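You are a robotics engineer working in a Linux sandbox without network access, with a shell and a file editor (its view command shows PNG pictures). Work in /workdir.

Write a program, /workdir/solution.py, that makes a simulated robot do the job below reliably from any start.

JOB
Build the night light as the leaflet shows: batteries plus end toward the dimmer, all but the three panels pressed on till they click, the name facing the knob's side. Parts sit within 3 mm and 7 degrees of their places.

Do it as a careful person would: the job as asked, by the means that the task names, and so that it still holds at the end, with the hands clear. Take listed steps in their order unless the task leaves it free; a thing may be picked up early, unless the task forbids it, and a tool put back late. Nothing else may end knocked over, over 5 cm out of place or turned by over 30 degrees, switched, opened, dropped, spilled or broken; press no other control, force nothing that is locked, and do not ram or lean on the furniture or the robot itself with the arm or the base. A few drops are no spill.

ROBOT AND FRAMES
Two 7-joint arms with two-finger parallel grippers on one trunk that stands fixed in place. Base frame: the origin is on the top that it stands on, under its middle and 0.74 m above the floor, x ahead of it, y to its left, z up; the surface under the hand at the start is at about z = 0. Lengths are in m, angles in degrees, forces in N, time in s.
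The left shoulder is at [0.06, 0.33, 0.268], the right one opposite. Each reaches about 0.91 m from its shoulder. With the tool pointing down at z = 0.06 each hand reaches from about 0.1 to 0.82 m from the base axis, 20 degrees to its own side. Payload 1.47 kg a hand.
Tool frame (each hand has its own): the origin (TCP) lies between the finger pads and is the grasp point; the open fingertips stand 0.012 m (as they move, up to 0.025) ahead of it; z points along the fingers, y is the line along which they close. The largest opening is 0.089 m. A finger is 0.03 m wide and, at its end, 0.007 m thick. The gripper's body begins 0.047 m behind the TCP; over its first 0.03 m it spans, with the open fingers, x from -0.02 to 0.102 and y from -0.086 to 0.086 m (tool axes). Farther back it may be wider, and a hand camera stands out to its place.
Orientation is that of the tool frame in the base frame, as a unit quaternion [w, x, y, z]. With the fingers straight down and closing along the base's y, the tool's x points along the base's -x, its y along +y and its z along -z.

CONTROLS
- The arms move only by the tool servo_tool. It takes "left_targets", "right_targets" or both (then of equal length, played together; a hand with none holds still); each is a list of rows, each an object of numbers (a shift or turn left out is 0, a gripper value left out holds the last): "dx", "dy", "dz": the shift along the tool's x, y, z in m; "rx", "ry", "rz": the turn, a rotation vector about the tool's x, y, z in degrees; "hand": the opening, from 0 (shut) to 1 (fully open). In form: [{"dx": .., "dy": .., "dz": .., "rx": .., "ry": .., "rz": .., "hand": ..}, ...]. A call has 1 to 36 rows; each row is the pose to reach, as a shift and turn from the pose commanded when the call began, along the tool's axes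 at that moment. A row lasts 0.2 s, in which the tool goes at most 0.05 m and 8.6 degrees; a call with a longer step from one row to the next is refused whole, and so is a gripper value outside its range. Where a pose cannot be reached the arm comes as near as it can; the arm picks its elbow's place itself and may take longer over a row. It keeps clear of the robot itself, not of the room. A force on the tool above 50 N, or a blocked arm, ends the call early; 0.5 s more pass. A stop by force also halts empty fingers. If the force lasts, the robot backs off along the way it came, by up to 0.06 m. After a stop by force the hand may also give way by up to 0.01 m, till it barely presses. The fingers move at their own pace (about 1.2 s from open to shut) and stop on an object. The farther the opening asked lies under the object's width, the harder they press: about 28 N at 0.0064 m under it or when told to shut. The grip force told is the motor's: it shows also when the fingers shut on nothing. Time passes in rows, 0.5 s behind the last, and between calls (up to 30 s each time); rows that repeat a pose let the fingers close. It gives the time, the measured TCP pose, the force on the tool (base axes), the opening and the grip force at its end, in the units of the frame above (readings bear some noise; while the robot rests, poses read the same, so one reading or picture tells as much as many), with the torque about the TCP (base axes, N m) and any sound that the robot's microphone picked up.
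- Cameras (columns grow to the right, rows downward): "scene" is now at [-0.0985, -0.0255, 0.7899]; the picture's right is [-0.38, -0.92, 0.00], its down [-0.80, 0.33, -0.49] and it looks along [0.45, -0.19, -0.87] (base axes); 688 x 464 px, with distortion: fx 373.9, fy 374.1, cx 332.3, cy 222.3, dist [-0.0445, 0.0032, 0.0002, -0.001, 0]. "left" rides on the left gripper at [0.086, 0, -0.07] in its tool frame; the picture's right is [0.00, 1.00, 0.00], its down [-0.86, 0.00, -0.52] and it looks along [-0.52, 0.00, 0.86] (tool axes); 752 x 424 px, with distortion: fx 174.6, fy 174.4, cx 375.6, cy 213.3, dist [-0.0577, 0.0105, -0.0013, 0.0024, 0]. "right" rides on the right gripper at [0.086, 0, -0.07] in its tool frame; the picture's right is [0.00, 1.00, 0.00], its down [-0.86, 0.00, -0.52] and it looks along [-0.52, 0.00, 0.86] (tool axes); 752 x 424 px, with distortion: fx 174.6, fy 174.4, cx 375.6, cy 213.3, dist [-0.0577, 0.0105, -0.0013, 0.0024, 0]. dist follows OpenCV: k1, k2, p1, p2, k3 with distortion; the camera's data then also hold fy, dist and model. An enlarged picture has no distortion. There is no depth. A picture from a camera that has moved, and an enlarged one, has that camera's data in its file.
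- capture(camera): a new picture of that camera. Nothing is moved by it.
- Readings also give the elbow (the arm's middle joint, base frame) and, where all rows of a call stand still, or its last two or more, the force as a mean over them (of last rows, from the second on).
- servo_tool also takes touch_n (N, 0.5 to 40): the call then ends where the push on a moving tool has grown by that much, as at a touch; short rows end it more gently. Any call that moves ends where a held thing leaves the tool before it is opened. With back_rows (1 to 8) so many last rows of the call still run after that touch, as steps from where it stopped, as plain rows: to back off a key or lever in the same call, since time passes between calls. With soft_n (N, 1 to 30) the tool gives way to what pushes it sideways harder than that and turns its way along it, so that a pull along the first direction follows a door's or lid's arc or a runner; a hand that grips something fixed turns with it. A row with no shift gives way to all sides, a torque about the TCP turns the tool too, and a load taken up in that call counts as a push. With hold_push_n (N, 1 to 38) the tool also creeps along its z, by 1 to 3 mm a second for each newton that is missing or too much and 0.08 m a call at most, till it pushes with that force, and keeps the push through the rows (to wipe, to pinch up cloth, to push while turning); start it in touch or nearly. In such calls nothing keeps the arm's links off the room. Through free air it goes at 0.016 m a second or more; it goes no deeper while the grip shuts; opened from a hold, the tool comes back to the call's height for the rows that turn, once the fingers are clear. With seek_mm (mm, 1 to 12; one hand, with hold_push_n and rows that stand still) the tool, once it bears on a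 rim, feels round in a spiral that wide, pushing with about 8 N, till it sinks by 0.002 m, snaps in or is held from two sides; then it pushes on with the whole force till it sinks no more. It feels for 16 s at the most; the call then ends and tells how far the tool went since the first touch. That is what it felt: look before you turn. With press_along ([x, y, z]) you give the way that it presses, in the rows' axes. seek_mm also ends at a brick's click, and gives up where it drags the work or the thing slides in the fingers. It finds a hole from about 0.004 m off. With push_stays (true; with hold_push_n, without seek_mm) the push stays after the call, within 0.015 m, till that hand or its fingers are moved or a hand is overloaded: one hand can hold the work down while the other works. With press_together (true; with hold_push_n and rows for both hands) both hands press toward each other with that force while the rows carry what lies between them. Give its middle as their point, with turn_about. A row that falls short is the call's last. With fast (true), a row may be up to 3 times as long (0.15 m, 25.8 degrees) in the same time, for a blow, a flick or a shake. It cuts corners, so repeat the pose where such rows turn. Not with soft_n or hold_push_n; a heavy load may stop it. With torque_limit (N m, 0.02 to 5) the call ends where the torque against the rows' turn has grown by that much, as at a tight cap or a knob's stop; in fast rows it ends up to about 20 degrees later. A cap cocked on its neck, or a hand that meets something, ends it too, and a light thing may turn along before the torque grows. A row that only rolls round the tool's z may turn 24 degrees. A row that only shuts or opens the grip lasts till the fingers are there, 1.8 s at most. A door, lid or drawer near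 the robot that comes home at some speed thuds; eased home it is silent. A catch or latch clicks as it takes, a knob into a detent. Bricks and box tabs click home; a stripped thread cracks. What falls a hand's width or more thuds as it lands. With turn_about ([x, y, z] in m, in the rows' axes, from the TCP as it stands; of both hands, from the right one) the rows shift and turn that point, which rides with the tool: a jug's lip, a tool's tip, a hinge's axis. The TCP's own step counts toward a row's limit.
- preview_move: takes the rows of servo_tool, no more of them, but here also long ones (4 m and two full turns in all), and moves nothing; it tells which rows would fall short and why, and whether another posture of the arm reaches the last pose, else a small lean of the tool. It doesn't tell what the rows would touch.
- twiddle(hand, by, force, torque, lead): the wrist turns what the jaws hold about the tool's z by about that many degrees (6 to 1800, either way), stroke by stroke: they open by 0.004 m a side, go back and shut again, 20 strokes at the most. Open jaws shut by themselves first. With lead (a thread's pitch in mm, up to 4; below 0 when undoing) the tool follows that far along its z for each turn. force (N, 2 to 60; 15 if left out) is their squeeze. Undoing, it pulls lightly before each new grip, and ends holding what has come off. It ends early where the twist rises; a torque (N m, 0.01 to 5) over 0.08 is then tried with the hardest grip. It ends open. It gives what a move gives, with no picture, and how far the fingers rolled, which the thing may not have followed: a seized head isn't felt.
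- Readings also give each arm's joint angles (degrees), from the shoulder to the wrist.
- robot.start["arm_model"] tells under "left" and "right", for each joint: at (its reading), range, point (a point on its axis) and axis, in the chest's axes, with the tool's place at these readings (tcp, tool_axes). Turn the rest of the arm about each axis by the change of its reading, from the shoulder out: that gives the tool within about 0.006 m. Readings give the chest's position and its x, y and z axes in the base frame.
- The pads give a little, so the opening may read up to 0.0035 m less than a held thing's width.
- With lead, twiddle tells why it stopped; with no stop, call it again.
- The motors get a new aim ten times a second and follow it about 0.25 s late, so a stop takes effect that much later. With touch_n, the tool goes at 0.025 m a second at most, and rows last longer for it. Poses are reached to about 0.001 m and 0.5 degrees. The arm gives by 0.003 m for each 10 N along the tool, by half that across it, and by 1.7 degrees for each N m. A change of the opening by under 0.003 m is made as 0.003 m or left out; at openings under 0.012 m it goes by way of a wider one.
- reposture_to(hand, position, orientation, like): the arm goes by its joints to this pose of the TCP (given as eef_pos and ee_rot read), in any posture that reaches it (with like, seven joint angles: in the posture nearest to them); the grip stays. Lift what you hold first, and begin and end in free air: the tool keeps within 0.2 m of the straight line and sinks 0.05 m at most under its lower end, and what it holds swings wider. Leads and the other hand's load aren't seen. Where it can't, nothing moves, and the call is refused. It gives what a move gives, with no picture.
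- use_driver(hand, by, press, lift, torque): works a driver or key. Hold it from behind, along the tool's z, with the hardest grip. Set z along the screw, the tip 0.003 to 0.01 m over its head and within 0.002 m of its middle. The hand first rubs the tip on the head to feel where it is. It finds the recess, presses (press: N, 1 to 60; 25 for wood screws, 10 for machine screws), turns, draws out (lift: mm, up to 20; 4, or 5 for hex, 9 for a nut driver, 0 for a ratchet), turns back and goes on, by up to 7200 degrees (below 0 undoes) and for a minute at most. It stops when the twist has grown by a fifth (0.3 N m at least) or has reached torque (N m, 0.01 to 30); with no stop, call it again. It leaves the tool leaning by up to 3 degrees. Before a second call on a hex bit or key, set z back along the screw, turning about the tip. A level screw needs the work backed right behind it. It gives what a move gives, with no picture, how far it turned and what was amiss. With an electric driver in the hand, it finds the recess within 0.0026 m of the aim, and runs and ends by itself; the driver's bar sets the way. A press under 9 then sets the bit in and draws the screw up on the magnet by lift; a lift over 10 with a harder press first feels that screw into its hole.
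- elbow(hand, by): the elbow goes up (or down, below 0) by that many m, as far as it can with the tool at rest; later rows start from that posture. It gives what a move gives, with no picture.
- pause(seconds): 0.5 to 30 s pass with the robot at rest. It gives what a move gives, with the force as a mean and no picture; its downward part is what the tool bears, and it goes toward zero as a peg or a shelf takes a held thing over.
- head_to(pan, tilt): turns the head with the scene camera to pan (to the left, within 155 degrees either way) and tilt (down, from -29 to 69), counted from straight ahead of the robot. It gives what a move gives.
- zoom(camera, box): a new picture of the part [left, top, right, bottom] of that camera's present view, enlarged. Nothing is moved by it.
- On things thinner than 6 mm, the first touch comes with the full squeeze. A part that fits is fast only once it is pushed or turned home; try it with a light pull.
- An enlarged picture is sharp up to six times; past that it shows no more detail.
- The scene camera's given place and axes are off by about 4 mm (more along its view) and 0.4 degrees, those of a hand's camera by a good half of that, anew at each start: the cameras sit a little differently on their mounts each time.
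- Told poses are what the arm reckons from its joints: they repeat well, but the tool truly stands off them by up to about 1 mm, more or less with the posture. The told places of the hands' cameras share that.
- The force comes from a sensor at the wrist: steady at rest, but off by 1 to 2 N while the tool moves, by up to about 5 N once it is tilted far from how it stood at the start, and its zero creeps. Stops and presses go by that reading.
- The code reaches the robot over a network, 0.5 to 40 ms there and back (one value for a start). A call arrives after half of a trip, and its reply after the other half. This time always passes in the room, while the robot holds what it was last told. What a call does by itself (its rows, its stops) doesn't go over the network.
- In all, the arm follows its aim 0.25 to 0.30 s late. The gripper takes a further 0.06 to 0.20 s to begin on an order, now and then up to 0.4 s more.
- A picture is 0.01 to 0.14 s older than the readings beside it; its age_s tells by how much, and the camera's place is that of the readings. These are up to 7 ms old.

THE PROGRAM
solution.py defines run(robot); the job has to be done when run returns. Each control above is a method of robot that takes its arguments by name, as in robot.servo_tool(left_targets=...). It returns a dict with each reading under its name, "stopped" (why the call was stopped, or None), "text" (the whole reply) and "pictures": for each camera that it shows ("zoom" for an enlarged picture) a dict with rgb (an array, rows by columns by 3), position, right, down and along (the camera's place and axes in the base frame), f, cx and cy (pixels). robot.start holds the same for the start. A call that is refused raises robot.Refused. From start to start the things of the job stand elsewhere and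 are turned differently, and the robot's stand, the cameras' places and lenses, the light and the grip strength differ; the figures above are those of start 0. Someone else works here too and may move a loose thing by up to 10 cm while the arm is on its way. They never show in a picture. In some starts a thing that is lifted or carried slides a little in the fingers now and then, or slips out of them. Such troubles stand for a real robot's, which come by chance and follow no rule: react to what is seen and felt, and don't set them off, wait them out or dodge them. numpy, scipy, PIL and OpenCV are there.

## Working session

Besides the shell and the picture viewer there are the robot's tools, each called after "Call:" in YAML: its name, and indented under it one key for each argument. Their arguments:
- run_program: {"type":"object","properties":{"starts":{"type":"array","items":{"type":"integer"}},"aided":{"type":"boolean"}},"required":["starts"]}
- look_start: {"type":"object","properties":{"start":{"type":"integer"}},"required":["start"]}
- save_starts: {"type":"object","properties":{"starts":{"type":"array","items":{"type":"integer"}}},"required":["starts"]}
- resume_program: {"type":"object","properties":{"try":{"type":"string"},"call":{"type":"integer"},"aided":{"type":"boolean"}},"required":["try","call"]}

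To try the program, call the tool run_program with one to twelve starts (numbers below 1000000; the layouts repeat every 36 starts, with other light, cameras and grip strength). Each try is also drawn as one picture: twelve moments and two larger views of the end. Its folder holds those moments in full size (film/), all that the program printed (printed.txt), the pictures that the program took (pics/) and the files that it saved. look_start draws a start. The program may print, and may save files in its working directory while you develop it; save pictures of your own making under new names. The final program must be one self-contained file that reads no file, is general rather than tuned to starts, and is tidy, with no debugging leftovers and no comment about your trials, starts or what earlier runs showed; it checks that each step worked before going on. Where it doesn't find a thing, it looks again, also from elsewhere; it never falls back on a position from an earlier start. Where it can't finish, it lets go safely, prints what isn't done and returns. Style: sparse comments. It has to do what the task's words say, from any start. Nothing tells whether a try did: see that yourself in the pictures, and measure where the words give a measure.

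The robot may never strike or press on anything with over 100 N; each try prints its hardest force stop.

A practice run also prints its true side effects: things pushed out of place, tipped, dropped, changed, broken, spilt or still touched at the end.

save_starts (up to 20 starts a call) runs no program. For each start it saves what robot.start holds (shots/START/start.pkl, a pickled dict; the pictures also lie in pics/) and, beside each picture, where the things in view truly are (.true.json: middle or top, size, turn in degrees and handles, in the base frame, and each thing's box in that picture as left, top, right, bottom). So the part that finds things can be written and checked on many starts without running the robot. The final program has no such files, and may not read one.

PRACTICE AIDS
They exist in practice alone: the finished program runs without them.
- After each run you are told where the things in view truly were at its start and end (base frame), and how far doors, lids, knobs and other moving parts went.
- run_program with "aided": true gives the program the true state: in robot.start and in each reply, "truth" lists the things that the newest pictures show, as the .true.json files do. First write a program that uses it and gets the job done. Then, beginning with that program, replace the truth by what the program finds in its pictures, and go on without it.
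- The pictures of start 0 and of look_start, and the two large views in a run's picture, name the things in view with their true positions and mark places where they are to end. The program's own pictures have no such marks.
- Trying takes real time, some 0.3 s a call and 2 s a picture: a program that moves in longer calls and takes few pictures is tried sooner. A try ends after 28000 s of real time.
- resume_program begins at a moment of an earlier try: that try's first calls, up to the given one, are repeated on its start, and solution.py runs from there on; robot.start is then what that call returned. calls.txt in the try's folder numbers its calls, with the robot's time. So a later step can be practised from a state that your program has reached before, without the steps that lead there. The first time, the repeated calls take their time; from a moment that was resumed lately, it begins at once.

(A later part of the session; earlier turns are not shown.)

Call:
run_program:
  starts: [300,301,302,303,304,305,306,307,308,309,310,311]

```text
start 300: the program ran to its end; ended at 1933 s after 1154 calls; force stops 0; side effects: none; picture: runs/040_start300/film.png
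truly, at the start (base frame, m): night light base middle [0.124, -0.172, 0.026], turned -88.0 degrees; yellow moon panel middle [0.311, -0.351, 0.046], turned -109.0 degrees; blue name panel middle [0.28, -0.441, 0.06], turned -109.0 degrees; pink star panel middle [0.336, -0.281, 0.046], turned -109.0 degrees; battery middle [0.226, 0.019, 0.013], turned -91.0 degrees; battery middle [0.276, 0.018, 0.013], turned -91.0 degrees; white light strip middle [0.431, 0.153, 0.007], turned 72.0 degrees; wooden cover middle [0.303, -0.143, 0.018], turned -169.0 degrees; dimmer knob middle [0.148, 0.145, 0.009], turned 163.0 degrees; panel stand middle [0.305, -0.37, 0.009], turned -109.0 degrees; leaflet middle [0.591, -0.218, 0.133], turned -90.0 degrees; battery board middle [0.25, 0.018, 0.005], turned -91.0 degrees; pillar candle middle [0.6, -0.75, 0.055], turned -83.0 degrees
truly, at the end (base frame, m): night light base middle [0.098, -0.169, 0.026], turned -105.0 degrees; yellow moon panel middle [0.311, -0.351, 0.046], turned -109.0 degrees; blue name panel middle [0.28, -0.441, 0.06], turned -109.0 degrees; pink star panel middle [0.336, -0.281, 0.046], turned -109.0 degrees; battery middle [0.087, -0.168, 0.024], turned -105.0 degrees; battery middle [0.103, -0.109, 0.024], turned -105.0 degrees; white light strip middle [0.111, -0.173, 0.024], turned 75.0 degrees; wooden cover middle [0.406, 0.1, 0.018], turned 86.0 degrees; dimmer knob middle [0.148, 0.145, 0.009], turned 163.0 degrees
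Trouble: stopped (left hand): the held thing left the tool; the commanded pose is now the measured one.
Trouble: the strip is not where it seemed to be.
Trouble: the cover has not clicked.
Trouble: the cover sits askew.
Trouble: the cover has not gone in.
Trouble: the base lies differently.
Trouble: the cover can be set down nowhere.
Trouble: the cover can be set down nowhere.
Trouble: the cover can be set down nowhere.
Trouble: the cover can be set down nowhere.
Trouble: the cover can be set down nowhere.
Trouble: the cover is not where it seemed to be.
Trouble: the cover is not where it seemed to be.
Trouble: the cover is not where it seemed to be.
Trouble: the cover is not where it seemed to be.
Trouble: the cover is not where it seemed to be.
Not done: cover, knob, star, moon, name.

start 301: the program ran to its end; ended at 1062 s after 816 calls; force stops 0; side effects: none; picture: runs/040_start301/film.png
truly, at the start (base frame, m): night light base middle [0.237, -0.179, 0.026], turned 143.0 degrees; yellow moon panel middle [0.416, -0.13, 0.046], turned -55.0 degrees; blue name panel middle [0.47, -0.208, 0.06], turned -55.0 degrees; pink star panel middle [0.374, -0.068, 0.046], turned -55.0 degrees; battery middle [0.138, -0.033, 0.013], turned -52.0 degrees; battery middle [0.177, -0.002, 0.013], turned -52.0 degrees; white light strip middle [0.277, 0.029, 0.007], turned 110.0 degrees; wooden cover middle [0.347, -0.389, 0.018], turned -82.0 degrees; dimmer knob middle [0.134, -0.248, 0.009], turned -125.0 degrees; leaflet middle [0.575, 0.032, 0.133], turned -47.0 degrees; panel stand middle [0.427, -0.146, 0.009], turned -55.0 degrees; battery board middle [0.156, -0.018, 0.005], turned -52.0 degrees
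truly, at the end (base frame, m): night light base middle [0.237, -0.18, 0.026], turned 143.0 degrees; yellow moon panel middle [0.281, -0.228, 0.073], turned 143.0 degrees; blue name panel middle [0.23, -0.19, 0.087], turned 144.0 degrees; pink star panel middle [0.178, -0.152, 0.073], turned -37.0 degrees; white light strip middle [0.23, -0.19, 0.024], turned 143.0 degrees; wooden cover middle [0.237, -0.18, 0.026], turned 143.0 degrees; dimmer knob middle [0.19, -0.13, 0.053], turned -161.0 degrees
Trouble: stopped in row 4 (right hand): the held thing left the tool; the commanded pose is now the measured one.
Trouble: stopped (right hand): the held thing left the tool; the commanded pose is now the measured one.
Trouble: stopped (right hand): the held thing left the tool; the commanded pose is now the measured one.
Trouble: stopped in row 5 (left hand): the held thing left the tool; the commanded pose is now the measured one.
The night light is built.

start 302: the program ran to its end; ended at 651 s after 577 calls; force stops 0; side effects: none; picture: runs/040_start302/film.png
truly, at the start (base frame, m): night light base middle [0.314, -0.037, 0.026], turned -4.0 degrees; yellow moon panel middle [0.341, -0.204, 0.046], turned -81.0 degrees; blue name panel middle [0.356, -0.298, 0.06], turned -81.0 degrees; pink star panel middle [0.33, -0.13, 0.046], turned -81.0 degrees; battery middle [0.083, 0.165, 0.013], turned -74.0 degrees; battery middle [0.131, 0.179, 0.013], turned -74.0 degrees; white light strip middle [0.226, 0.338, 0.007], turned -72.0 degrees; wooden cover middle [0.079, -0.124, 0.018], turned 14.0 degrees; dimmer knob middle [0.339, 0.154, 0.009], turned -143.0 degrees; leaflet middle [0.539, 0.034, 0.133], turned -93.0 degrees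; panel stand middle [0.344, -0.224, 0.009], turned -81.0 degrees; stock carton middle [0.6, 0.54, 0.04], turned -97.0 degrees; battery board middle [0.106, 0.171, 0.005], turned -74.0 degrees
truly, at the end (base frame, m): night light base middle [0.312, -0.038, 0.026], turned -4.0 degrees; yellow moon panel middle [0.249, -0.021, 0.073], turned -4.0 degrees; blue name panel middle [0.313, -0.025, 0.087], turned -4.0 degrees; pink star panel middle [0.376, -0.03, 0.073], turned -4.0 degrees; white light strip middle [0.313, -0.025, 0.024], turned 176.0 degrees; wooden cover middle [0.312, -0.038, 0.026], turned -4.0 degrees; dimmer knob middle [0.379, -0.054, 0.053], turned 148.0 degrees
The night light is built.

start 303: the program ran to its end; ended at 754 s after 627 calls; force stops 0; side effects: none; picture: runs/040_start303/film.png
truly, at the start (base frame, m): night light base middle [0.329, -0.105, 0.026], turned 179.0 degrees; yellow moon panel middle [0.421, -0.421, 0.046], turned -93.0 degrees; blue name panel middle [0.417, -0.515, 0.06], turned -93.0 degrees; pink star panel middle [0.425, -0.346, 0.046], turned -93.0 degrees; battery middle [0.209, 0.031, 0.013], turned -108.0 degrees; battery middle [0.257, 0.015, 0.013], turned -108.0 degrees; white light strip middle [0.214, 0.197, 0.007], turned -74.0 degrees; wooden cover middle [0.206, -0.266, 0.018], turned -49.0 degrees; dimmer knob middle [0.344, 0.143, 0.009], turned 1.0 degrees; battery board middle [0.232, 0.023, 0.005], turned -108.0 degrees; leaflet middle [0.6, -0.113, 0.133], turned -96.0 degrees; panel stand middle [0.42, -0.441, 0.009], turned -93.0 degrees
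truly, at the end (base frame, m): night light base middle [0.329, -0.105, 0.026], turned 179.0 degrees; yellow moon panel middle [0.392, -0.119, 0.073], turned 178.0 degrees; blue name panel middle [0.328, -0.118, 0.087], turned 178.0 degrees; pink star panel middle [0.264, -0.116, 0.073], turned 178.0 degrees; battery middle [0.389, -0.095, 0.024], turned 178.0 degrees; battery middle [0.327, -0.093, 0.024], turned 179.0 degrees; white light strip middle [0.328, -0.118, 0.024], turned -1.0 degrees; wooden cover middle [0.329, -0.105, 0.026], turned 179.0 degrees; dimmer knob middle [0.261, -0.092, 0.053], turned 97.0 degrees
Trouble: the knob is not seen well from near.
Trouble: the knob lies differently.
The night light is built.

start 304: the program ran to its end; ended at 662 s after 577 calls; force stops 0; side effects: none; picture: runs/040_start304/film.png
truly, at the start (base frame, m): night light base middle [0.201, -0.081, 0.026], turned 20.0 degrees; yellow moon panel middle [0.368, -0.271, 0.046], turned -91.0 degrees; blue name panel middle [0.366, -0.366, 0.06], turned -91.0 degrees; pink star panel middle [0.37, -0.196, 0.046], turned -91.0 degrees; battery middle [0.143, 0.08, 0.013], turned -58.0 degrees; battery middle [0.186, 0.107, 0.013], turned -58.0 degrees; white light strip middle [0.348, 0.104, 0.007], turned 124.0 degrees; wooden cover middle [0.195, -0.268, 0.018], turned 117.0 degrees; dimmer knob middle [0.201, 0.226, 0.009], turned -139.0 degrees; leaflet middle [0.546, -0.162, 0.133], turned -80.0 degrees; panel stand middle [0.367, -0.291, 0.009], turned -91.0 degrees; battery board middle [0.164, 0.093, 0.005], turned -58.0 degrees; stock carton middle [0.6, 0.49, 0.04], turned -97.0 degrees
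truly, at the end (base frame, m): night light base middle [0.2, -0.082, 0.026], turned 20.0 degrees; yellow moon panel middle [0.135, -0.092, 0.073], turned 20.0 degrees; blue name panel middle [0.196, -0.07, 0.087], turned 20.0 degrees; pink star panel middle [0.256, -0.049, 0.073], turned 20.0 degrees; white light strip middle [0.196, -0.07, 0.024], turned -160.0 degrees; wooden cover middle [0.2, -0.082, 0.026], turned 20.0 degrees; dimmer knob middle [0.268, -0.07, 0.053], turned -120.0 degrees
Trouble: the cover is not seen well from near.
Trouble: the cover lies differently.
The night light is built.

start 305: the program ran to its end; ended at 823 s after 687 calls; force stops 0; side effects: none; picture: runs/040_start305/film.png
truly, at the start (base frame, m): night light base middle [0.241, -0.162, 0.026], turned 139.0 degrees; yellow moon panel middle [0.485, -0.298, 0.046], turned -33.0 degrees; blue name panel middle [0.565, -0.349, 0.06], turned -33.0 degrees; pink star panel middle [0.422, -0.257, 0.046], turned -33.0 degrees; battery middle [0.173, 0.024, 0.013], turned -59.0 degrees; battery middle [0.216, 0.05, 0.013], turned -59.0 degrees; white light strip middle [0.342, -0.094, 0.007], turned -40.0 degrees; wooden cover middle [0.208, -0.395, 0.018], turned 23.0 degrees; dimmer knob middle [0.111, 0.103, 0.009], turned 178.0 degrees; leaflet middle [0.425, 0.099, 0.133], turned -53.0 degrees; panel stand middle [0.502, -0.309, 0.009], turned -33.0 degrees; battery board middle [0.193, 0.036, 0.005], turned -59.0 degrees; pillar candle middle [0.919, -0.283, 0.055], turned -38.0 degrees
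truly, at the end (base frame, m): night light base middle [0.24, -0.163, 0.026], turned 139.0 degrees; yellow moon panel middle [0.28, -0.215, 0.073], turned 139.0 degrees; blue name panel middle [0.232, -0.173, 0.087], turned 139.0 degrees; pink star panel middle [0.184, -0.131, 0.073], turned 140.0 degrees; battery middle [0.246, -0.154, 0.024], turned 139.0 degrees; battery middle [0.293, -0.194, 0.025], turned 139.0 degrees; white light strip middle [0.232, -0.173, 0.024], turned -41.0 degrees; wooden cover middle [0.24, -0.163, 0.026], turned 139.0 degrees; dimmer knob middle [0.196, -0.111, 0.053], turned -171.0 degrees
Trouble: stopped in row 4 (right hand): the held thing left the tool; the commanded pose is now the measured one.
The night light is built.

start 306: the program ran to its end; ended at 699 s after 600 calls; force stops 0; side effects: none; picture: runs/040_start306/film.png
truly, at the start (base frame, m): night light base middle [0.28, -0.075, 0.026], turned -8.0 degrees; yellow moon panel middle [0.353, -0.304, 0.046], turned -89.0 degrees; blue name panel middle [0.355, -0.399, 0.06], turned -89.0 degrees; pink star panel middle [0.352, -0.229, 0.046], turned -89.0 degrees; battery middle [0.146, 0.079, 0.013], turned -64.0 degrees; battery middle [0.191, 0.101, 0.013], turned -64.0 degrees; white light strip middle [0.233, 0.249, 0.007], turned 158.0 degrees; wooden cover middle [0.025, -0.189, 0.018], turned -176.0 degrees; dimmer knob middle [0.275, 0.131, 0.009], turned 110.0 degrees; leaflet middle [0.508, 0.0, 0.133], turned -92.0 degrees; panel stand middle [0.354, -0.324, 0.009], turned -89.0 degrees; battery board middle [0.167, 0.089, 0.005], turned -64.0 degrees
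truly, at the end (base frame, m): night light base middle [0.279, -0.076, 0.026], turned -8.0 degrees; yellow moon panel middle [0.218, -0.054, 0.073], turned -8.0 degrees; blue name panel middle [0.281, -0.063, 0.087], turned -8.0 degrees; pink star panel middle [0.345, -0.072, 0.073], turned -8.0 degrees; battery middle [0.28, -0.087, 0.024], turned -8.0 degrees; battery middle [0.219, -0.078, 0.024], turned -8.0 degrees; white light strip middle [0.281, -0.063, 0.024], turned 172.0 degrees; wooden cover middle [0.279, -0.076, 0.026], turned -8.0 degrees; dimmer knob middle [0.345, -0.096, 0.053], turned 99.0 degrees
The night light is built.

start 307: the program ran to its end; ended at 640 s after 583 calls; force stops 0; side effects: none; picture: runs/040_start307/film.png
truly, at the start (base frame, m): night light base middle [0.378, 0.093, 0.026], turned -92.0 degrees; yellow moon panel middle [0.351, -0.235, 0.046], turned -104.0 degrees; blue name panel middle [0.328, -0.327, 0.06], turned -104.0 degrees; pink star panel middle [0.37, -0.163, 0.046], turned -104.0 degrees; battery middle [0.118, 0.143, 0.013], turned -93.0 degrees; battery middle [0.168, 0.14, 0.013], turned -93.0 degrees; white light strip middle [0.202, 0.459, 0.007], turned 158.0 degrees; wooden cover middle [0.219, -0.047, 0.018], turned -97.0 degrees; dimmer knob middle [0.244, 0.252, 0.009], turned 164.0 degrees; leaflet middle [0.548, 0.064, 0.133], turned -93.0 degrees; stock carton middle [0.65, 0.59, 0.04], turned -97.0 degrees; panel stand middle [0.346, -0.255, 0.009], turned -104.0 degrees; battery board middle [0.141, 0.142, 0.005], turned -93.0 degrees
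truly, at the end (base frame, m): night light base middle [0.378, 0.093, 0.026], turned -92.0 degrees; yellow moon panel middle [0.393, 0.157, 0.073], turned -91.0 degrees; blue name panel middle [0.391, 0.093, 0.087], turned -92.0 degrees; pink star panel middle [0.389, 0.029, 0.073], turned -92.0 degrees; battery middle [0.369, 0.154, 0.024], turned -92.0 degrees; white light strip middle [0.391, 0.093, 0.024], turned -92.0 degrees; wooden cover middle [0.378, 0.093, 0.026], turned -92.0 degrees; dimmer knob middle [0.365, 0.026, 0.053], turned 164.0 degrees
The night light is built.

start 308: the program ran to its end; ended at 955 s after 782 calls; force stops 0; side effects: none; picture: runs/040_start308/film.png
truly, at the start (base frame, m): night light base middle [0.411, -0.155, 0.026], turned 125.0 degrees; yellow moon panel middle [0.428, -0.426, 0.046], turned -80.0 degrees; blue name panel middle [0.445, -0.519, 0.06], turned -80.0 degrees; pink star panel middle [0.415, -0.352, 0.046], turned -80.0 degrees; battery middle [0.165, 0.047, 0.013], turned -111.0 degrees; battery middle [0.212, 0.029, 0.013], turned -111.0 degrees; white light strip middle [0.164, -0.216, 0.007], turned 109.0 degrees; wooden cover middle [0.23, -0.459, 0.018], turned 24.0 degrees; dimmer knob middle [0.379, 0.091, 0.009], turned 158.0 degrees; panel stand middle [0.432, -0.445, 0.009], turned -80.0 degrees; battery board middle [0.187, 0.038, 0.005], turned -111.0 degrees; leaflet middle [0.627, -0.213, 0.133], turned -85.0 degrees; pillar candle middle [0.65, -0.75, 0.055], turned -83.0 degrees
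truly, at the end (base frame, m): night light base middle [0.41, -0.154, 0.026], turned 125.0 degrees; yellow moon panel middle [0.436, -0.214, 0.073], turned 125.0 degrees; blue name panel middle [0.399, -0.161, 0.087], turned 125.0 degrees; pink star panel middle [0.363, -0.109, 0.073], turned 125.0 degrees; battery middle [0.418, -0.146, 0.024], turned 125.0 degrees; battery middle [0.453, -0.197, 0.024], turned 125.0 degrees; white light strip middle [0.399, -0.161, 0.024], turned 125.0 degrees; wooden cover middle [0.41, -0.154, 0.026], turned 125.0 degrees; dimmer knob middle [0.38, -0.092, 0.053], turned 169.0 degrees
Trouble: the strip is not seen well from near.
Trouble: the strip lies differently.
Trouble: stopped in row 4 (right hand): the held thing left the tool; the commanded pose is now the measured one.
Trouble: the star is not in its seat.
The night light is built.

start 309: the program ran to its end; ended at 850 s after 689 calls; force stops 0; side effects: none; picture: runs/040_start309/film.png
truly, at the start (base frame, m): night light base middle [0.263, -0.172, 0.026], turned -178.0 degrees; yellow moon panel middle [0.401, -0.437, 0.046], turned -92.0 degrees; blue name panel middle [0.397, -0.532, 0.06], turned -92.0 degrees; pink star panel middle [0.404, -0.362, 0.046], turned -92.0 degrees; battery middle [0.335, -0.032, 0.013], turned -61.0 degrees; battery middle [0.379, -0.008, 0.013], turned -61.0 degrees; white light strip middle [0.178, 0.181, 0.007], turned 137.0 degrees; wooden cover middle [0.243, -0.395, 0.018], turned -134.0 degrees; dimmer knob middle [0.202, 0.074, 0.009], turned -123.0 degrees; battery board middle [0.356, -0.02, 0.005], turned -61.0 degrees; leaflet middle [0.608, -0.202, 0.133], turned -99.0 degrees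; panel stand middle [0.4, -0.457, 0.009], turned -92.0 degrees
truly, at the end (base frame, m): night light base middle [0.262, -0.173, 0.026], turned -177.0 degrees; yellow moon panel middle [0.326, -0.183, 0.073], turned -177.0 degrees; blue name panel middle [0.262, -0.186, 0.087], turned -177.0 degrees; pink star panel middle [0.198, -0.189, 0.073], turned -177.0 degrees; battery middle [0.321, -0.159, 0.025], turned -177.0 degrees; battery middle [0.259, -0.162, 0.025], turned -177.0 degrees; wooden cover middle [0.262, -0.173, 0.026], turned -177.0 degrees; dimmer knob middle [0.193, -0.165, 0.053], turned -91.0 degrees
Trouble: stopped in row 1 (right hand): the held thing left the tool; the commanded pose is now the measured one.
The night light is built.

start 310: the program ran to its end; ended at 841 s after 701 calls; force stops 0; side effects: none; picture: runs/040_start310/film.png
truly, at the start (base frame, m): night light base middle [0.257, -0.136, 0.026], turned 125.0 degrees; yellow moon panel middle [0.411, -0.255, 0.046], turned -95.0 degrees; blue name panel middle [0.403, -0.349, 0.06], turned -95.0 degrees; pink star panel middle [0.417, -0.18, 0.046], turned -95.0 degrees; battery middle [0.197, 0.038, 0.013], turned -60.0 degrees; battery middle [0.24, 0.063, 0.013], turned -60.0 degrees; white light strip middle [0.36, 0.069, 0.007], turned -68.0 degrees; wooden cover middle [0.213, -0.415, 0.018], turned 39.0 degrees; dimmer knob middle [0.258, 0.266, 0.009], turned -65.0 degrees; leaflet middle [0.599, -0.142, 0.133], turned -97.0 degrees; panel stand middle [0.409, -0.274, 0.009], turned -95.0 degrees; battery board middle [0.217, 0.05, 0.005], turned -60.0 degrees
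truly, at the end (base frame, m): night light base middle [0.257, -0.137, 0.026], turned 124.0 degrees; yellow moon panel middle [0.281, -0.199, 0.073], turned 124.0 degrees; blue name panel middle [0.246, -0.144, 0.087], turned 124.0 degrees; pink star panel middle [0.207, -0.092, 0.073], turned 124.0 degrees; battery middle [0.3, -0.18, 0.024], turned 124.0 degrees; white light strip middle [0.246, -0.144, 0.024], turned -56.0 degrees; wooden cover middle [0.257, -0.137, 0.026], turned 124.0 degrees; dimmer knob middle [0.228, -0.074, 0.053], turned -66.0 degrees
Trouble: stopped in row 4 (right hand): the held thing left the tool; the commanded pose is now the measured one.
The night light is built.

start 311: the program ran to its end; ended at 749 s after 645 calls; force stops 0; side effects: none; picture: runs/040_start311/film.png
truly, at the start (base frame, m): night light base middle [0.255, -0.207, 0.026], turned 160.0 degrees; yellow moon panel middle [0.467, -0.195, 0.046], turned -45.0 degrees; blue name panel middle [0.534, -0.262, 0.06], turned -45.0 degrees; pink star panel middle [0.414, -0.142, 0.046], turned -45.0 degrees; battery middle [0.14, 0.056, 0.013], turned -62.0 degrees; battery middle [0.184, 0.08, 0.013], turned -62.0 degrees; white light strip middle [0.141, 0.255, 0.007], turned 66.0 degrees; wooden cover middle [0.371, -0.399, 0.018], turned 73.0 degrees; dimmer knob middle [0.146, -0.068, 0.009], turned -80.0 degrees; leaflet middle [0.455, 0.039, 0.133], turned -43.0 degrees; panel stand middle [0.481, -0.209, 0.009], turned -45.0 degrees; battery board middle [0.161, 0.067, 0.005], turned -62.0 degrees
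truly, at the end (base frame, m): night light base middle [0.255, -0.207, 0.026], turned 160.0 degrees; yellow moon panel middle [0.31, -0.241, 0.073], turned 159.0 degrees; blue name panel middle [0.251, -0.219, 0.087], turned 160.0 degrees; pink star panel middle [0.19, -0.197, 0.073], turned 160.0 degrees; battery middle [0.257, -0.196, 0.024], turned 160.0 degrees; white light strip middle [0.25, -0.219, 0.024], turned 160.0 degrees; wooden cover middle [0.255, -0.207, 0.026], turned 160.0 degrees; dimmer knob middle [0.195, -0.173, 0.053], turned -37.0 degrees
Trouble: stopped (right hand): the held thing left the tool; the commanded pose is now the measured one.
The night light is built.
```

View /workdir/runs/040_start300/film.png

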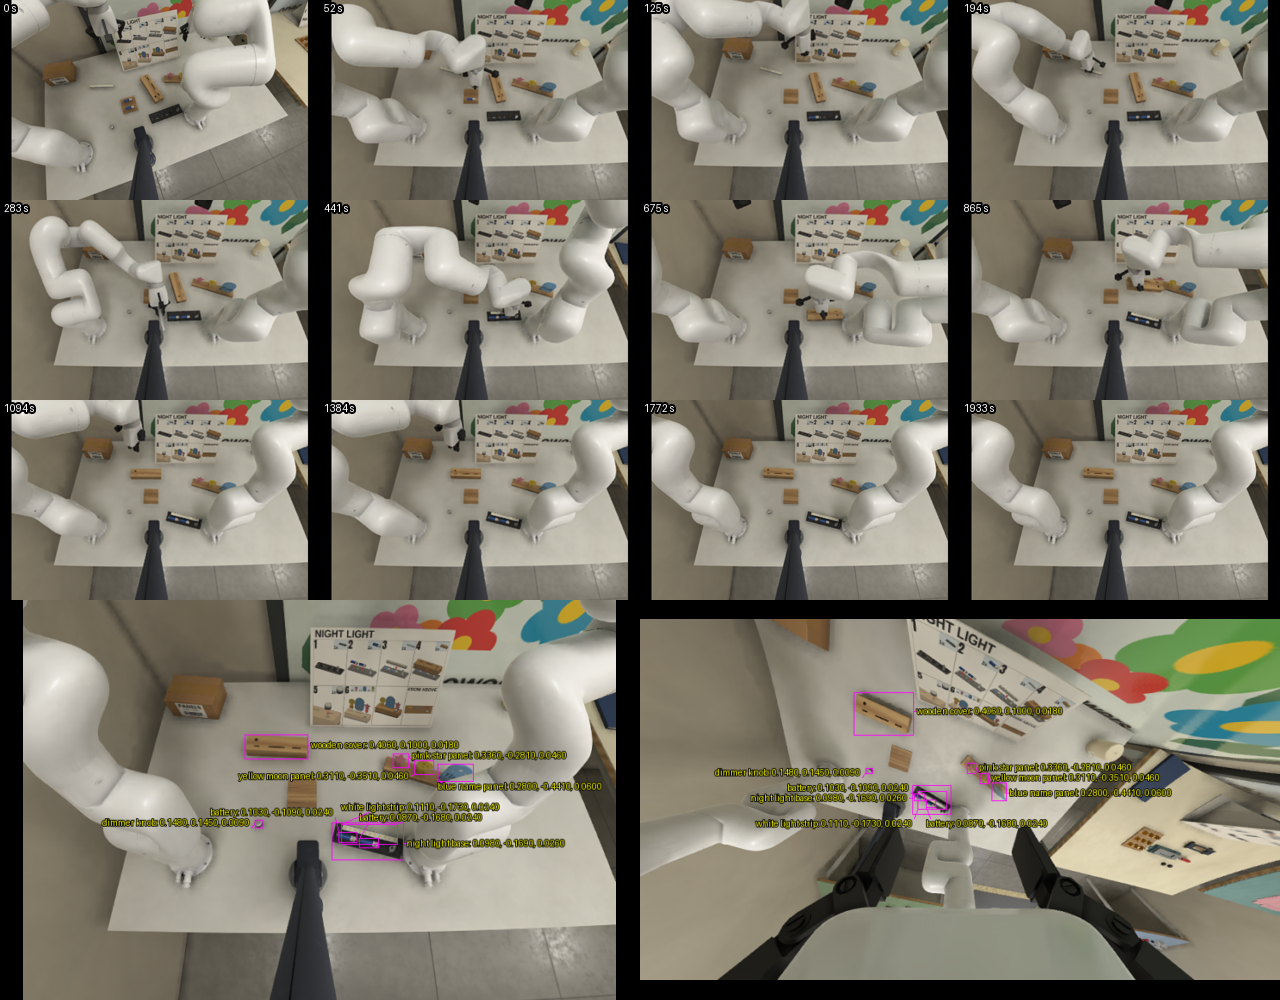

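```bash
cd /workdir && ls runs/040_start300 && wc -l runs/040_start300/calls.txt && cat runs/040_start300/printed.txt && ls runs/040_start300/pics | wc -l && wc -l src/*
```

```text
calls.txt
film
film.png
pics
printed.txt
solution.py
1154 runs/040_start300/calls.txt
Trouble: stopped (left hand): the held thing left the tool; the commanded pose is now the measured one.
Trouble: the strip is not where it seemed to be.
Trouble: the cover has not clicked.
Trouble: the cover sits askew.
Trouble: the cover has not gone in.
Trouble: the base lies differently.
Trouble: the cover can be set down nowhere.
Trouble: the cover can be set down nowhere.
Trouble: the cover can be set down nowhere.
Trouble: the cover can be set down nowhere.
Trouble: the cover can be set down nowhere.
Trouble: the cover is not where it seemed to be.
Trouble: the cover is not where it seemed to be.
Trouble: the cover is not where it seemed to be.
Trouble: the cover is not where it seemed to be.
Trouble: the cover is not where it seemed to be.
Not done: cover, knob, star, moon, name.
296
    84 src/a_geom.py
   285 src/b_solids.py
   121 src/c_arms.py
   179 src/d_parts.py
   289 src/e_room.py
   119 src/f_body.py
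   159 src/g_search.py
    75 src/h_eyes.py
   225 src/i_plans.py
   335 src/j_finder.py
   443 src/k_job.py
  2314 total
```

```bash
cd /workdir && cat src/k_job.py
```

```text
# ---------------------------------------------------------------- the job

GIVE = 0.5 * MM
# Where a hand may look from: x, y toward its own side, and the way that its camera faces.
VANTAGES = ((0.3, 0.56, 180), (0.3, 0.08, 180), (0.3, 0.4, 0), (0.28, 0.05, 0), (0.36, 0.3, 180))


def nudges(crosswise):
    """In mm along and across the base: where a part is tried in turn, spread out along the base or else across it."""
    spots = itertools.product(1.2 * np.arange(-4, 5), 0.8 * np.arange(-6, 7))
    return sorted(spots, key=lambda xy: 2.5 * abs(xy[0]) + abs(xy[1]) if crosswise else abs(xy[0]) + 1.2 * xy[1] ** 2)


class Job:
    def __init__(self, robot):
        self.body = Body(robot)
        self.room, self.eyes = self.body.room, Eyes(self.body)
        self.finder, self.planner = Finder(self.eyes), Planner(self.room)
        self.hand = self.column = self.grasp = self.origin = None
        self.clicks = self.tries = self.misses = 0

    # ---- getting about

    def park(self, hand, *also):
        balls = np.vstack([self.room.standing(other(hand)), *also])
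        self.body.travel(hand, self.room.rest_for(hand, balls)[0])

    def go(self, column):
        """Takes a hand to the top of its column, with the other arm out of the way."""
        hand, partner = column.hand, other(column.hand)
        if not self.room.load[hand]:
            self.body.grip(hand, min(column.opening, self.room.opening[hand]))
        rest, gap = self.room.rest_for(partner, np.vstack([column.balls, self.room.standing(hand)]))
        if gap < LEAST_ROOM or self.room.way(partner, rest) is None:
            rest = self.room.rest_for(partner, column.balls)[0]
            self.park(hand, self.room.swept(partner, rest, self.room.opening[partner], self.room.load[partner]))
        self.body.travel(partner, rest)
        self.body.travel(hand, column.posture)
        self.column = column

    def guarded(self, hand, target):
        if self.body.slide(hand, target, touch=7):
            raise Trouble(f"the {hand} hand met something")

    def step_aside(self, hand, name, reaches=(0.085, 0.06), low=0.0):
        """Moves sideways for a better view of a thing, where the hand can also go lower; returns the step and that depth."""
        tool, points = self.body.tool[hand], apply(self.room.poses[name], balls_round(name)[:, :3])
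        options = [(self.eyes.sight(hand, tool, points) / 2 - 0.2, np.zeros(3), 0.0)]
        for depth, reach, yaw in itertools.product({low, low / 2, 0.0}, reaches, range(0, 360, 45)):
            step = reach * turn("z", yaw) @ unit(tool[:3, 1] * (1, 1, 0))
            stops = [frame(step) @ tool, frame(step - depth * UP) @ tool]
            sight, gap = min(self.eyes.sight(hand, stop, points) for stop in stops), self.room.straight(hand, *stops)
            cost = 0.2 * np.sin(np.radians(yaw)) ** 2 + 3 * abs(reach - reaches[0]) + 3 * (low - depth)
            options.append(gap > LEAST_ROOM and (min(sight, 0.7) + 2 * min(gap, ENOUGH_ROOM) - cost, step, depth))
        _, step, depth = best_of(options)
        if step.any():
            self.guarded(hand, frame(step) @ tool)
        return step, depth

    def rise(self, hand):
        """Straight up to the travel height, and clear of what stands near."""
        balls = self.room.standing(hand)[len(self.room.arms[hand].ball_link):]
        height = self.room.travel_height(self.body.tool[hand][:3, 3]) - np.min(balls[:, 2] - balls[:, 3])
        if height > 0.008:
            self.body.nudge(hand, height * UP)

    def bear_down(self, hand, aim, force, depth, till_click=False):
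        """Lowers the tool in steps, by depth at most, till it pushes with force, and eases off again.
        Returns how far over aim it got, or None if it met nothing."""
        start, zero, clicks = self.body.tool[hand][2, 3], self.body.force[hand], self.body.clicks
        # The arm gives askew, so a straight push has to be aimed a little toward its shoulder.
        inward = unit((self.room.arms[hand].shoulder - self.body.tool[hand][:3, 3]) * (1, 1, 0))
        foot = self.room.load[hand][1][:, 3] if self.room.load[hand] else (0, 0, 0, 1)
        strain, felt = np.zeros(3), np.zeros(3)
        for _ in range(50):
            if felt[2] < 2:
                step, strain = -2.2 * MM * UP, np.zeros(3)
            else:
                step = min(force + 1.5 - felt[2], 7) * GIVE * (0.4 * inward - UP)
            if np.linalg.norm(felt) < 1.3:
                step[:2] += 0.7 * (aim - self.body.tool[hand])[:2] @ foot
            elif np.linalg.norm(felt[:2]) > 1.2:
                step[:2] += GIVE / 2 * felt[:2]
            self.body.nudge(hand, step)
            strain, felt = strain + step, self.body.force[hand] - zero
            log('     down', np.round((self.body.tool[hand] - aim)[:3, 3] @ levelled(aim, 0)[:3, :3] * 1e3, 1), np.round(felt @ levelled(aim, 0)[:3, :3], 1), self.body.clicks, level=1.5)
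            if felt[2] >= force or start - self.body.tool[hand][2, 3] > depth or till_click and self.body.clicks > clicks:
                break
        height = self.body.tool[hand][2, 3] - aim[2, 3]
        log('   rests at', round(height * 1e3, 1), round(felt[2], 1))
        if felt[2] > 2:
            self.body.nudge(hand, -strain * min(1, felt[2] * GIVE / -strain[2]), step=0.006)
        return height if felt[2] > 2 else None

    # ---- finding

    def survey(self):
        views = [self.eyes.view(camera, picture) for camera, picture in self.eyes.lens.items()]
        self.room.poses["table"] = find_table(views)
        self.room.poses["leaflet"] = candidates(views, "leaflet", (0.25, 0.85, -0.6, 0.6), yaws=range(-150, -25, 2))[0][1]
        self.finder.missing.update(THINGS)

    def search(self, needed):
        """Looks for what is missing with the scene camera, then with the hands' cameras."""
        free = [hand for hand in HANDS if not self.room.load[hand]]
        for hand in HANDS:
            self.park(hand)
        for hand in free:
            self.body.grip(hand, FULL_OPENING)
            if hand not in self.eyes.calibrated:
                self.eyes.calibrate(hand)
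        self.finder.take_stock(self.eyes.overview())
        for (x, y, yaw), hand in itertools.product(VANTAGES, reversed(free)):
            if not self.finder.missing & {"base", *ORDER}:
                break
            tool = pointing_down((x, y * np.sign(self.room.arms[hand].shoulder[1]), 0.27), yaw)
            column = self.room.column(hand, tool, 0, FULL_OPENING)
            if column:
                self.go(column)
                ground = apply(tool, list(itertools.product((-0.25, 0.12), (-0.25, 0.25), [0.27])))
                self.finder.take_stock([self.eyes.zoom_on(hand, ground)])
        for name in self.finder.missing & {*ORDER}:
            self.finder.lose(name)
        if self.finder.missing & needed:
            raise Trouble(f"the {min(self.finder.missing & needed)} is not found")

    def look_round(self, middle, reach, height):
        """Views of a place from up to three sides."""
        views = []
        for side in (0, 120, 240):
            hands = sorted(HANDS, key=lambda hand: hand != (self.column and self.column.hand))
            tools = [pointing_down(middle + turn("z", yaw) @ (-back, 0, height), yaw)
                     for back in (0.05, 0.14) for yaw in (side, side + 35, side - 35)]
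            columns = (self.room.column(hand, tool, 0, FULL_OPENING) for hand in hands for tool in tools)
            column = next(filter(None, columns), None)
            if column:
                self.go(column)
                self.body.grip(column.hand, FULL_OPENING)
                views.append(self.eyes.zoom_on(column.hand, middle + np.vstack([np.eye(3), -np.eye(3)]) * (reach, reach, 0.06)))
        return views

    def examine(self, name):
        """Finds out how an upset part lies. A panel may turn out to be in its slot."""
        middle = middle_of(name, self.room.poses[name])
        height = max(self.room.travel_height(middle) + 0.025, 0.21 if name in PLAIN else 0.17)
        views = self.look_round(middle * (1, 1, 0) + 0.02 * UP, 0.1 + BULK[name][0][1].max(), height)
        if not views:
            self.finder.miss(name)
        self.finder.make_out(views, name)
        if name in PANELS and name not in self.finder.upset:
            seats = [self.room.seat(name) @ flat(0, 0, 0, yaw) for yaw in (0, 180)[:1 + (name != "name")]]
            if any(np.all(np.less(gap_between(seat, self.room.poses[name]), (2 * MM, 4))) for seat in seats):
                self.room.built.append(name)
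                self.room.done.append(name)

    # ---- handling

    def holds(self):
        return max(self.grasp.width - 4 * MM, 1.5 * MM) < self.room.opening[self.hand] < self.grasp.width + 2.5 * MM

    def held(self):
        """The grasp as it is now."""
        return self.grasp._replace(pose=inv(self.room.load[self.hand][1]))

    def shove(self, name):
        """Drags a part that can't be taken into the open, under the shut fingertips."""
        pose = self.room.poses[name]
        way = not holder_of(name, pose) and not self.room.is_seated(name, pose) and self.planner.to_shove(name)
        if not way:
            raise Trouble(f"no hand can take the {name}")
        column, aim, step = way
        log('plan', name, 'shove', 0, step, round(lean_of(aim)))
        self.go(column)
        self.body.grip(column.hand, 0)
        self.finder.upset.add(name)
        self.guarded(column.hand, raised(aim, 0.016))
        self.bear_down(column.hand, aim, 2, 0.024)
        self.body.nudge(column.hand, -4 * GIVE * UP)
        self.body.nudge(column.hand, step, step=0.005, touch=12)
        self.room.poses[name] = frame(step) @ pose
        self.rise(column.hand)

    def pick(self, name):
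        plan = self.misses < 3 and self.planner.to_fetch(name)
        if not plan and any(self.room.barred.values()):
            self.room.unbar()
            plan = self.misses < 3 and self.planner.to_fetch(name)
        if not plan:
            self.misses = 0
            return self.shove(name)
        hand, grasp, poses = plan.column.hand, plan.grasp, self.room.poses
        log('plan', name, hand, round(plan.merit * 1e3, 1), grasp.pose[:3, 3] * 1e3, round(lean_of(grasp.pose)))
        self.hand, self.grasp, self.misses = hand, grasp, self.misses + 1
        self.go(plan.column)
        if hand not in self.eyes.calibrated:
            self.body.grip(hand, FULL_OPENING)
            self.eyes.calibrate(hand)
        self.body.grip(hand, grasp.entry)
        if name in GAUGED or not stands(name, poses[name]):
            self.step_aside(hand, name)
        views = [self.finder.spot(hand, name)]
        pose = self.room.poses[name]
        self.guarded(hand, raised(pose @ grasp.pose, self.room.climb(name, pose)))
        tips = np.min(apply(pose @ grasp.pose, finger_balls(grasp.entry)[:, :3])[:, 2]) - 0.004
        self.guarded(hand, raised(pose @ grasp.pose, corners_of(name, pose)[:, 2].max() + 0.018 - tips))
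        views.append(self.eyes.zoom_on(hand, corners_of(name, pose, 0.008)))
        self.finder.measure_lying(views, name)
        report('near', self, name)
        pose = self.room.poses[name]
        for back in (0.012 + 0.035 * abs((pose @ grasp.pose)[2, 1]), 0.003):
            self.guarded(hand, pose @ grasp.pose @ frame((0, 0, -back)))
        # The corner of a slanted finger may just reach the table.
        if self.body.slide(hand, pose @ grasp.pose, touch=7):
            self.body.nudge(hand, 1.5 * MM * UP)
        self.body.grip(hand, 0)
        log('   grip', self.room.opening[hand])
        if not self.holds():
            self.body.grip(hand, grasp.entry)
            raise Trouble(f"the fingers missed the {name}")
        slack = untwist(inv(self.body.tool[hand]) @ pose @ grasp.pose) * (1, 0, 1, 0, 1, 0)
        self.room.load[hand] = name, twist(slack) @ inv(grasp.pose)
        self.origin, self.tries, self.misses = self.room.poses.pop(name), 0, 0
        self.body.nudge(hand, 0.016 * UP, step=0.008)
        self.rise(hand)

    def let_go(self, pose):
        hand = self.hand
        self.room.poses[self.room.load[hand][0]], self.room.load[hand] = pose, None
        self.body.grip(hand, self.grasp.release)
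        self.body.shift(hand, frame((0, 0, -0.012)), step=0.006)

    def to_put(self, place):
        return self.planner.to_put(self.room.load[self.hand][0], self.hand, self.held(), place)

    def set_down(self, places):
        """Sets the part on the first of places that it can be brought to."""
        name, hand = self.room.load[self.hand][0], self.hand
        place = next(filter(self.to_put, places), None)
        if place is None:
            self.room.unbar()
            raise Trouble(f"the {name} can be set down nowhere")
        put = self.to_put(place)
        log('set down', name, stage_of(name, place), place[:3, 3].round(3))
        target = place @ put.twin @ self.held().pose
        self.go(put.column)
        self.guarded(hand, raised(target, 0.016))
        self.bear_down(hand, target, 3, 0.024)
        self.let_go(settled(name, place @ put.twin))
        self.rise(hand)

    def look_close(self, name):
        hand, anchor, seat = self.hand, self.room.anchor, self.room.seat(name)
        points = np.vstack([corners_of(anchor, self.room.poses[anchor], 0.004),
                            corners_of(name, self.body.tool[hand] @ self.room.load[hand][1], 0.004)])
        reach = 0.1 if name in ("cover", "strip") else 0.055
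        view = self.eyes.zoom_on(hand, apply(seat, np.clip(apply(inv(seat), points), (-reach, -1, -1), (reach, 1, 1))))
        self.finder.measure_load(hand, view)
        self.finder.measure_anchor(view, 1.5, 0.3)
        report('close', self, anchor)

    def gauge(self, name, target):
        """Feels how low the part hangs in the fingers by setting it on the cover beside its seat."""
        hand, seat = self.hand, self.room.seat(name)
        spots = [(-30, 0, -1), (0, 24, -1), (19, 0, -1)] if name == "knob" else [(0, 8, 12), (0, -8, 12)]
        aims = [frame(seat[:3, :3] @ spot * MM) @ target for spot in spots]
        aim = max(aims, key=lambda aim: min(self.room.gap_at(hand, aim), 0.008))
        self.guarded(hand, raised(aim, 0.018))
        lower = self.bear_down(hand, aim, 2.5, 0.024)
        if lower is None:
            raise Trouble(f"the {name} has not met the cover")
        tool = self.body.tool[hand]
        self.room.load[hand] = name, inv(tool) @ raised(tool @ self.room.load[hand][1], -lower)
        self.body.nudge(hand, 0.014 * UP)

    def insert(self, name, target, over):
        """Lowers the part from so far over its seat, trying round about where it meets a rim. True if it went in."""
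        hand, part, seat, self.clicks = self.hand, HANDLING[name], self.room.seat(name), self.body.clicks
        # A hand that slants across the base sees badly how far off things are in that direction.
        crosswise = abs(target[:3, 2] @ seat[:3, 1]) > 0.45
        for nudge in nudges(crosswise)[:35 if name in PANELS and (crosswise or self.tries > 1) else 11]:
            aim = frame(seat[:3, :2] @ nudge * MM) @ target
            self.guarded(hand, raised(aim, over))
            height = self.bear_down(hand, aim, 6, over + (0.009 if name in PANELS else 0.004))
            if height is None:
                break
            if height < part.rests * MM or self.body.clicks > self.clicks:
                return True
            over = max(height, part.meets * MM) + 0.005
            self.body.nudge(hand, (over + 0.003 - height) * UP)
        return False

    def place(self, name):
        """One try at bringing the held part into its seat."""
        hand, part = self.hand, HANDLING[name]
        if self.grasp.final:
            self.finder.measure_load(hand)
        put = self.to_put(self.room.seat(name))
        if not put or self.tries >= 2 and name not in PANELS:
            return self.set_down(self.planner.stopovers(name, self.origin, self.to_put))

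        def target(height=0.0):
            return raised(self.room.seat(name) @ put.twin @ self.held().pose, height)

        self.go(put.column)
        step, near = np.zeros(3), (part.meets + 24) * MM
        if name == "cover":
            step, depth = self.step_aside(hand, "base", (0.105, 0.085, 0.13), TRAVEL_HEIGHT - 0.064)
            near = self.room.climb(name, self.room.seat(name)) - depth
        self.finder.measure_anchor(self.finder.spot(hand, self.room.anchor), 2, 1)
        self.tries += 1
        self.guarded(hand, frame(step) @ target(near))
        self.look_close(name)
        if not self.holds():
            raise Trouble(f"the {name} has left the fingers")
        if name in GAUGED:
            self.gauge(name, target())
        over = near if name == "cover" else (part.meets + 11) * MM
        if not self.insert(name, target(), over):
            raise Trouble(f"the {name} has not gone in")
        self.let_go(self.room.seat(name) @ put.twin)
        if name != "name" or put.twin[1, 1] > 0:
            self.room.built.append(name)
        self.tries = 0
        self.rise(hand)

    def press(self, name):
        """Presses the part home with the shut fingertips."""
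        plan, rests = self.planner.to_press(name), HANDLING[name].rests * MM
        if not plan:
            raise Trouble(f"no hand reaches the {name} to press it")
        hand = plan.column.hand
        self.go(plan.column)
        self.finder.confirm(hand, [name])
        self.body.grip(hand, 0)
        aim = self.room.seat(name) @ plan.grasp.pose
        for height in (0.012, 0.003):
            self.guarded(hand, raised(aim, rests + height))
        height = self.bear_down(hand, aim, 46, rests + 0.0065, till_click=True)
        self.body.nudge(hand, 0.01 * UP)
        self.rise(hand)
        self.tries += 1
        if self.body.clicks == self.clicks:
            if self.tries < 2:
                raise Trouble(f"the {name} has not clicked")
            if height is None or height > 2 * MM:
                self.finder.take_back(name)
                raise Trouble(f"the {name} sits askew")
            print(f"The {name} is pressed fully down, but no click was heard.")

    def advance(self, name):
        """Takes the next step with this part."""
        needed = {self.room.anchor, name}
        if self.finder.missing & needed:
            self.search(needed)
        elif any(self.room.load.values()):
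            self.place(name)
        elif name in self.finder.upset:
            self.examine(name)
        elif name not in self.room.built:
            self.pick(name)
        else:
            if name in PANELS:
                self.step_aside(self.hand, name)
                self.finder.confirm(self.hand, [part for part in self.room.built if part in PANELS])
            elif self.body.clicks == self.clicks:
                self.press(name)
            self.room.done.append(name)

    def recover(self):
        """Takes the hands up. A load that is gone is first looked for under the place where it left the fingers."""
        self.body.call("pause", seconds=1.5)
        if any(self.room.load.values()) and not self.holds():
            (name, load), self.room.load[self.hand] = self.room.load[self.hand], None
            self.room.poses[name] = levelled(frame(middle_of(name, self.body.tool[self.hand] @ load)), 0)
            self.finder.upset.add(name)
        for hand in HANDS:
            with contextlib.suppress(Trouble):
                self.rise(hand)

    def give_up(self):
        """Sets down what is held: on a free place, else where it came from, else where the hand is."""
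        for _ in range(3):
            if not any(self.room.load.values()):
                return
            name, load = self.room.load[self.hand]
            try:
                places = [self.planner.free_places(name, stage) for stage in (0, stage_of(name, self.origin))]
                self.set_down(itertools.chain(*places, [self.origin]))
            except Trouble:
                self.recover()
        if any(self.room.load.values()):
            self.body.nudge(self.hand, -self.body.tool[self.hand][2, 3] * UP, step=0.005, touch=4)
            self.let_go(self.body.tool[self.hand] @ load)
            self.rise(self.hand)

    def rethink(self, name):
        """Has the last posture avoided and, with empty hands, the work looked for afresh."""
        if not any(self.room.load.values()):
            self.finder.missing.update({name} & set(self.room.poses) - set(self.room.built), [self.room.anchor])
        if self.column:
            self.room.barred[self.column.hand].append(self.column.posture)

    def fit_in(self, name):
        troubles, self.misses = [], 0
        self.room.unbar()
        for _ in range(60):
            empty = not any(self.room.load.values())
            try:
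                self.advance(name)
                if name in self.room.done:
                    return True
                if empty and any(self.room.load.values()):
                    troubles = []
            except MISHAPS as trouble:
                troubles.append(str(trouble))
                print(f"Trouble: {trouble}.")
                self.recover()
                if troubles.count(str(trouble)) >= 5:
                    break
                if troubles.count(str(trouble)) >= 2:
                    self.rethink(name)
        self.give_up()
        return False

    def build(self):
        self.survey()
        for name in ORDER + 2 * PANELS:
            fitted = name in self.room.done or self.fit_in(name)
            if not fitted and name not in PANELS and not self.fit_in(name):
                return


def run(robot):
    job = Job(robot)
    for step in (job.build, job.give_up, *(functools.partial(job.park, hand) for hand in HANDS * 2)):
        try:
            step()
        except MISHAPS as trouble:
            print(f"Trouble: {trouble}.")
    undone = [name for name in ORDER if name not in job.room.done]
    print(f"Not done: {', '.join(undone)}." if undone else "The night light is built.")
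```

```bash
cd /workdir && awk '{print}' runs/040_start300/calls.txt | sed -n '1,3p'; grep -n -i -E "click|stop|hold_push|touch" runs/040_start300/calls.txt | cut -c1-220 | head -80; ls runs/040_start300/film
```

```text
1 6.2 s reposture_to
2 8.4 s reposture_to
3 10.7 s reposture_to
00_0s.png
01_52s.png
02_125s.png
03_194s.png
04_283s.png
05_441s.png
06_675s.png
07_865s.png
08_1094s.png
09_1384s.png
10_1772s.png
11_1933s.png
```

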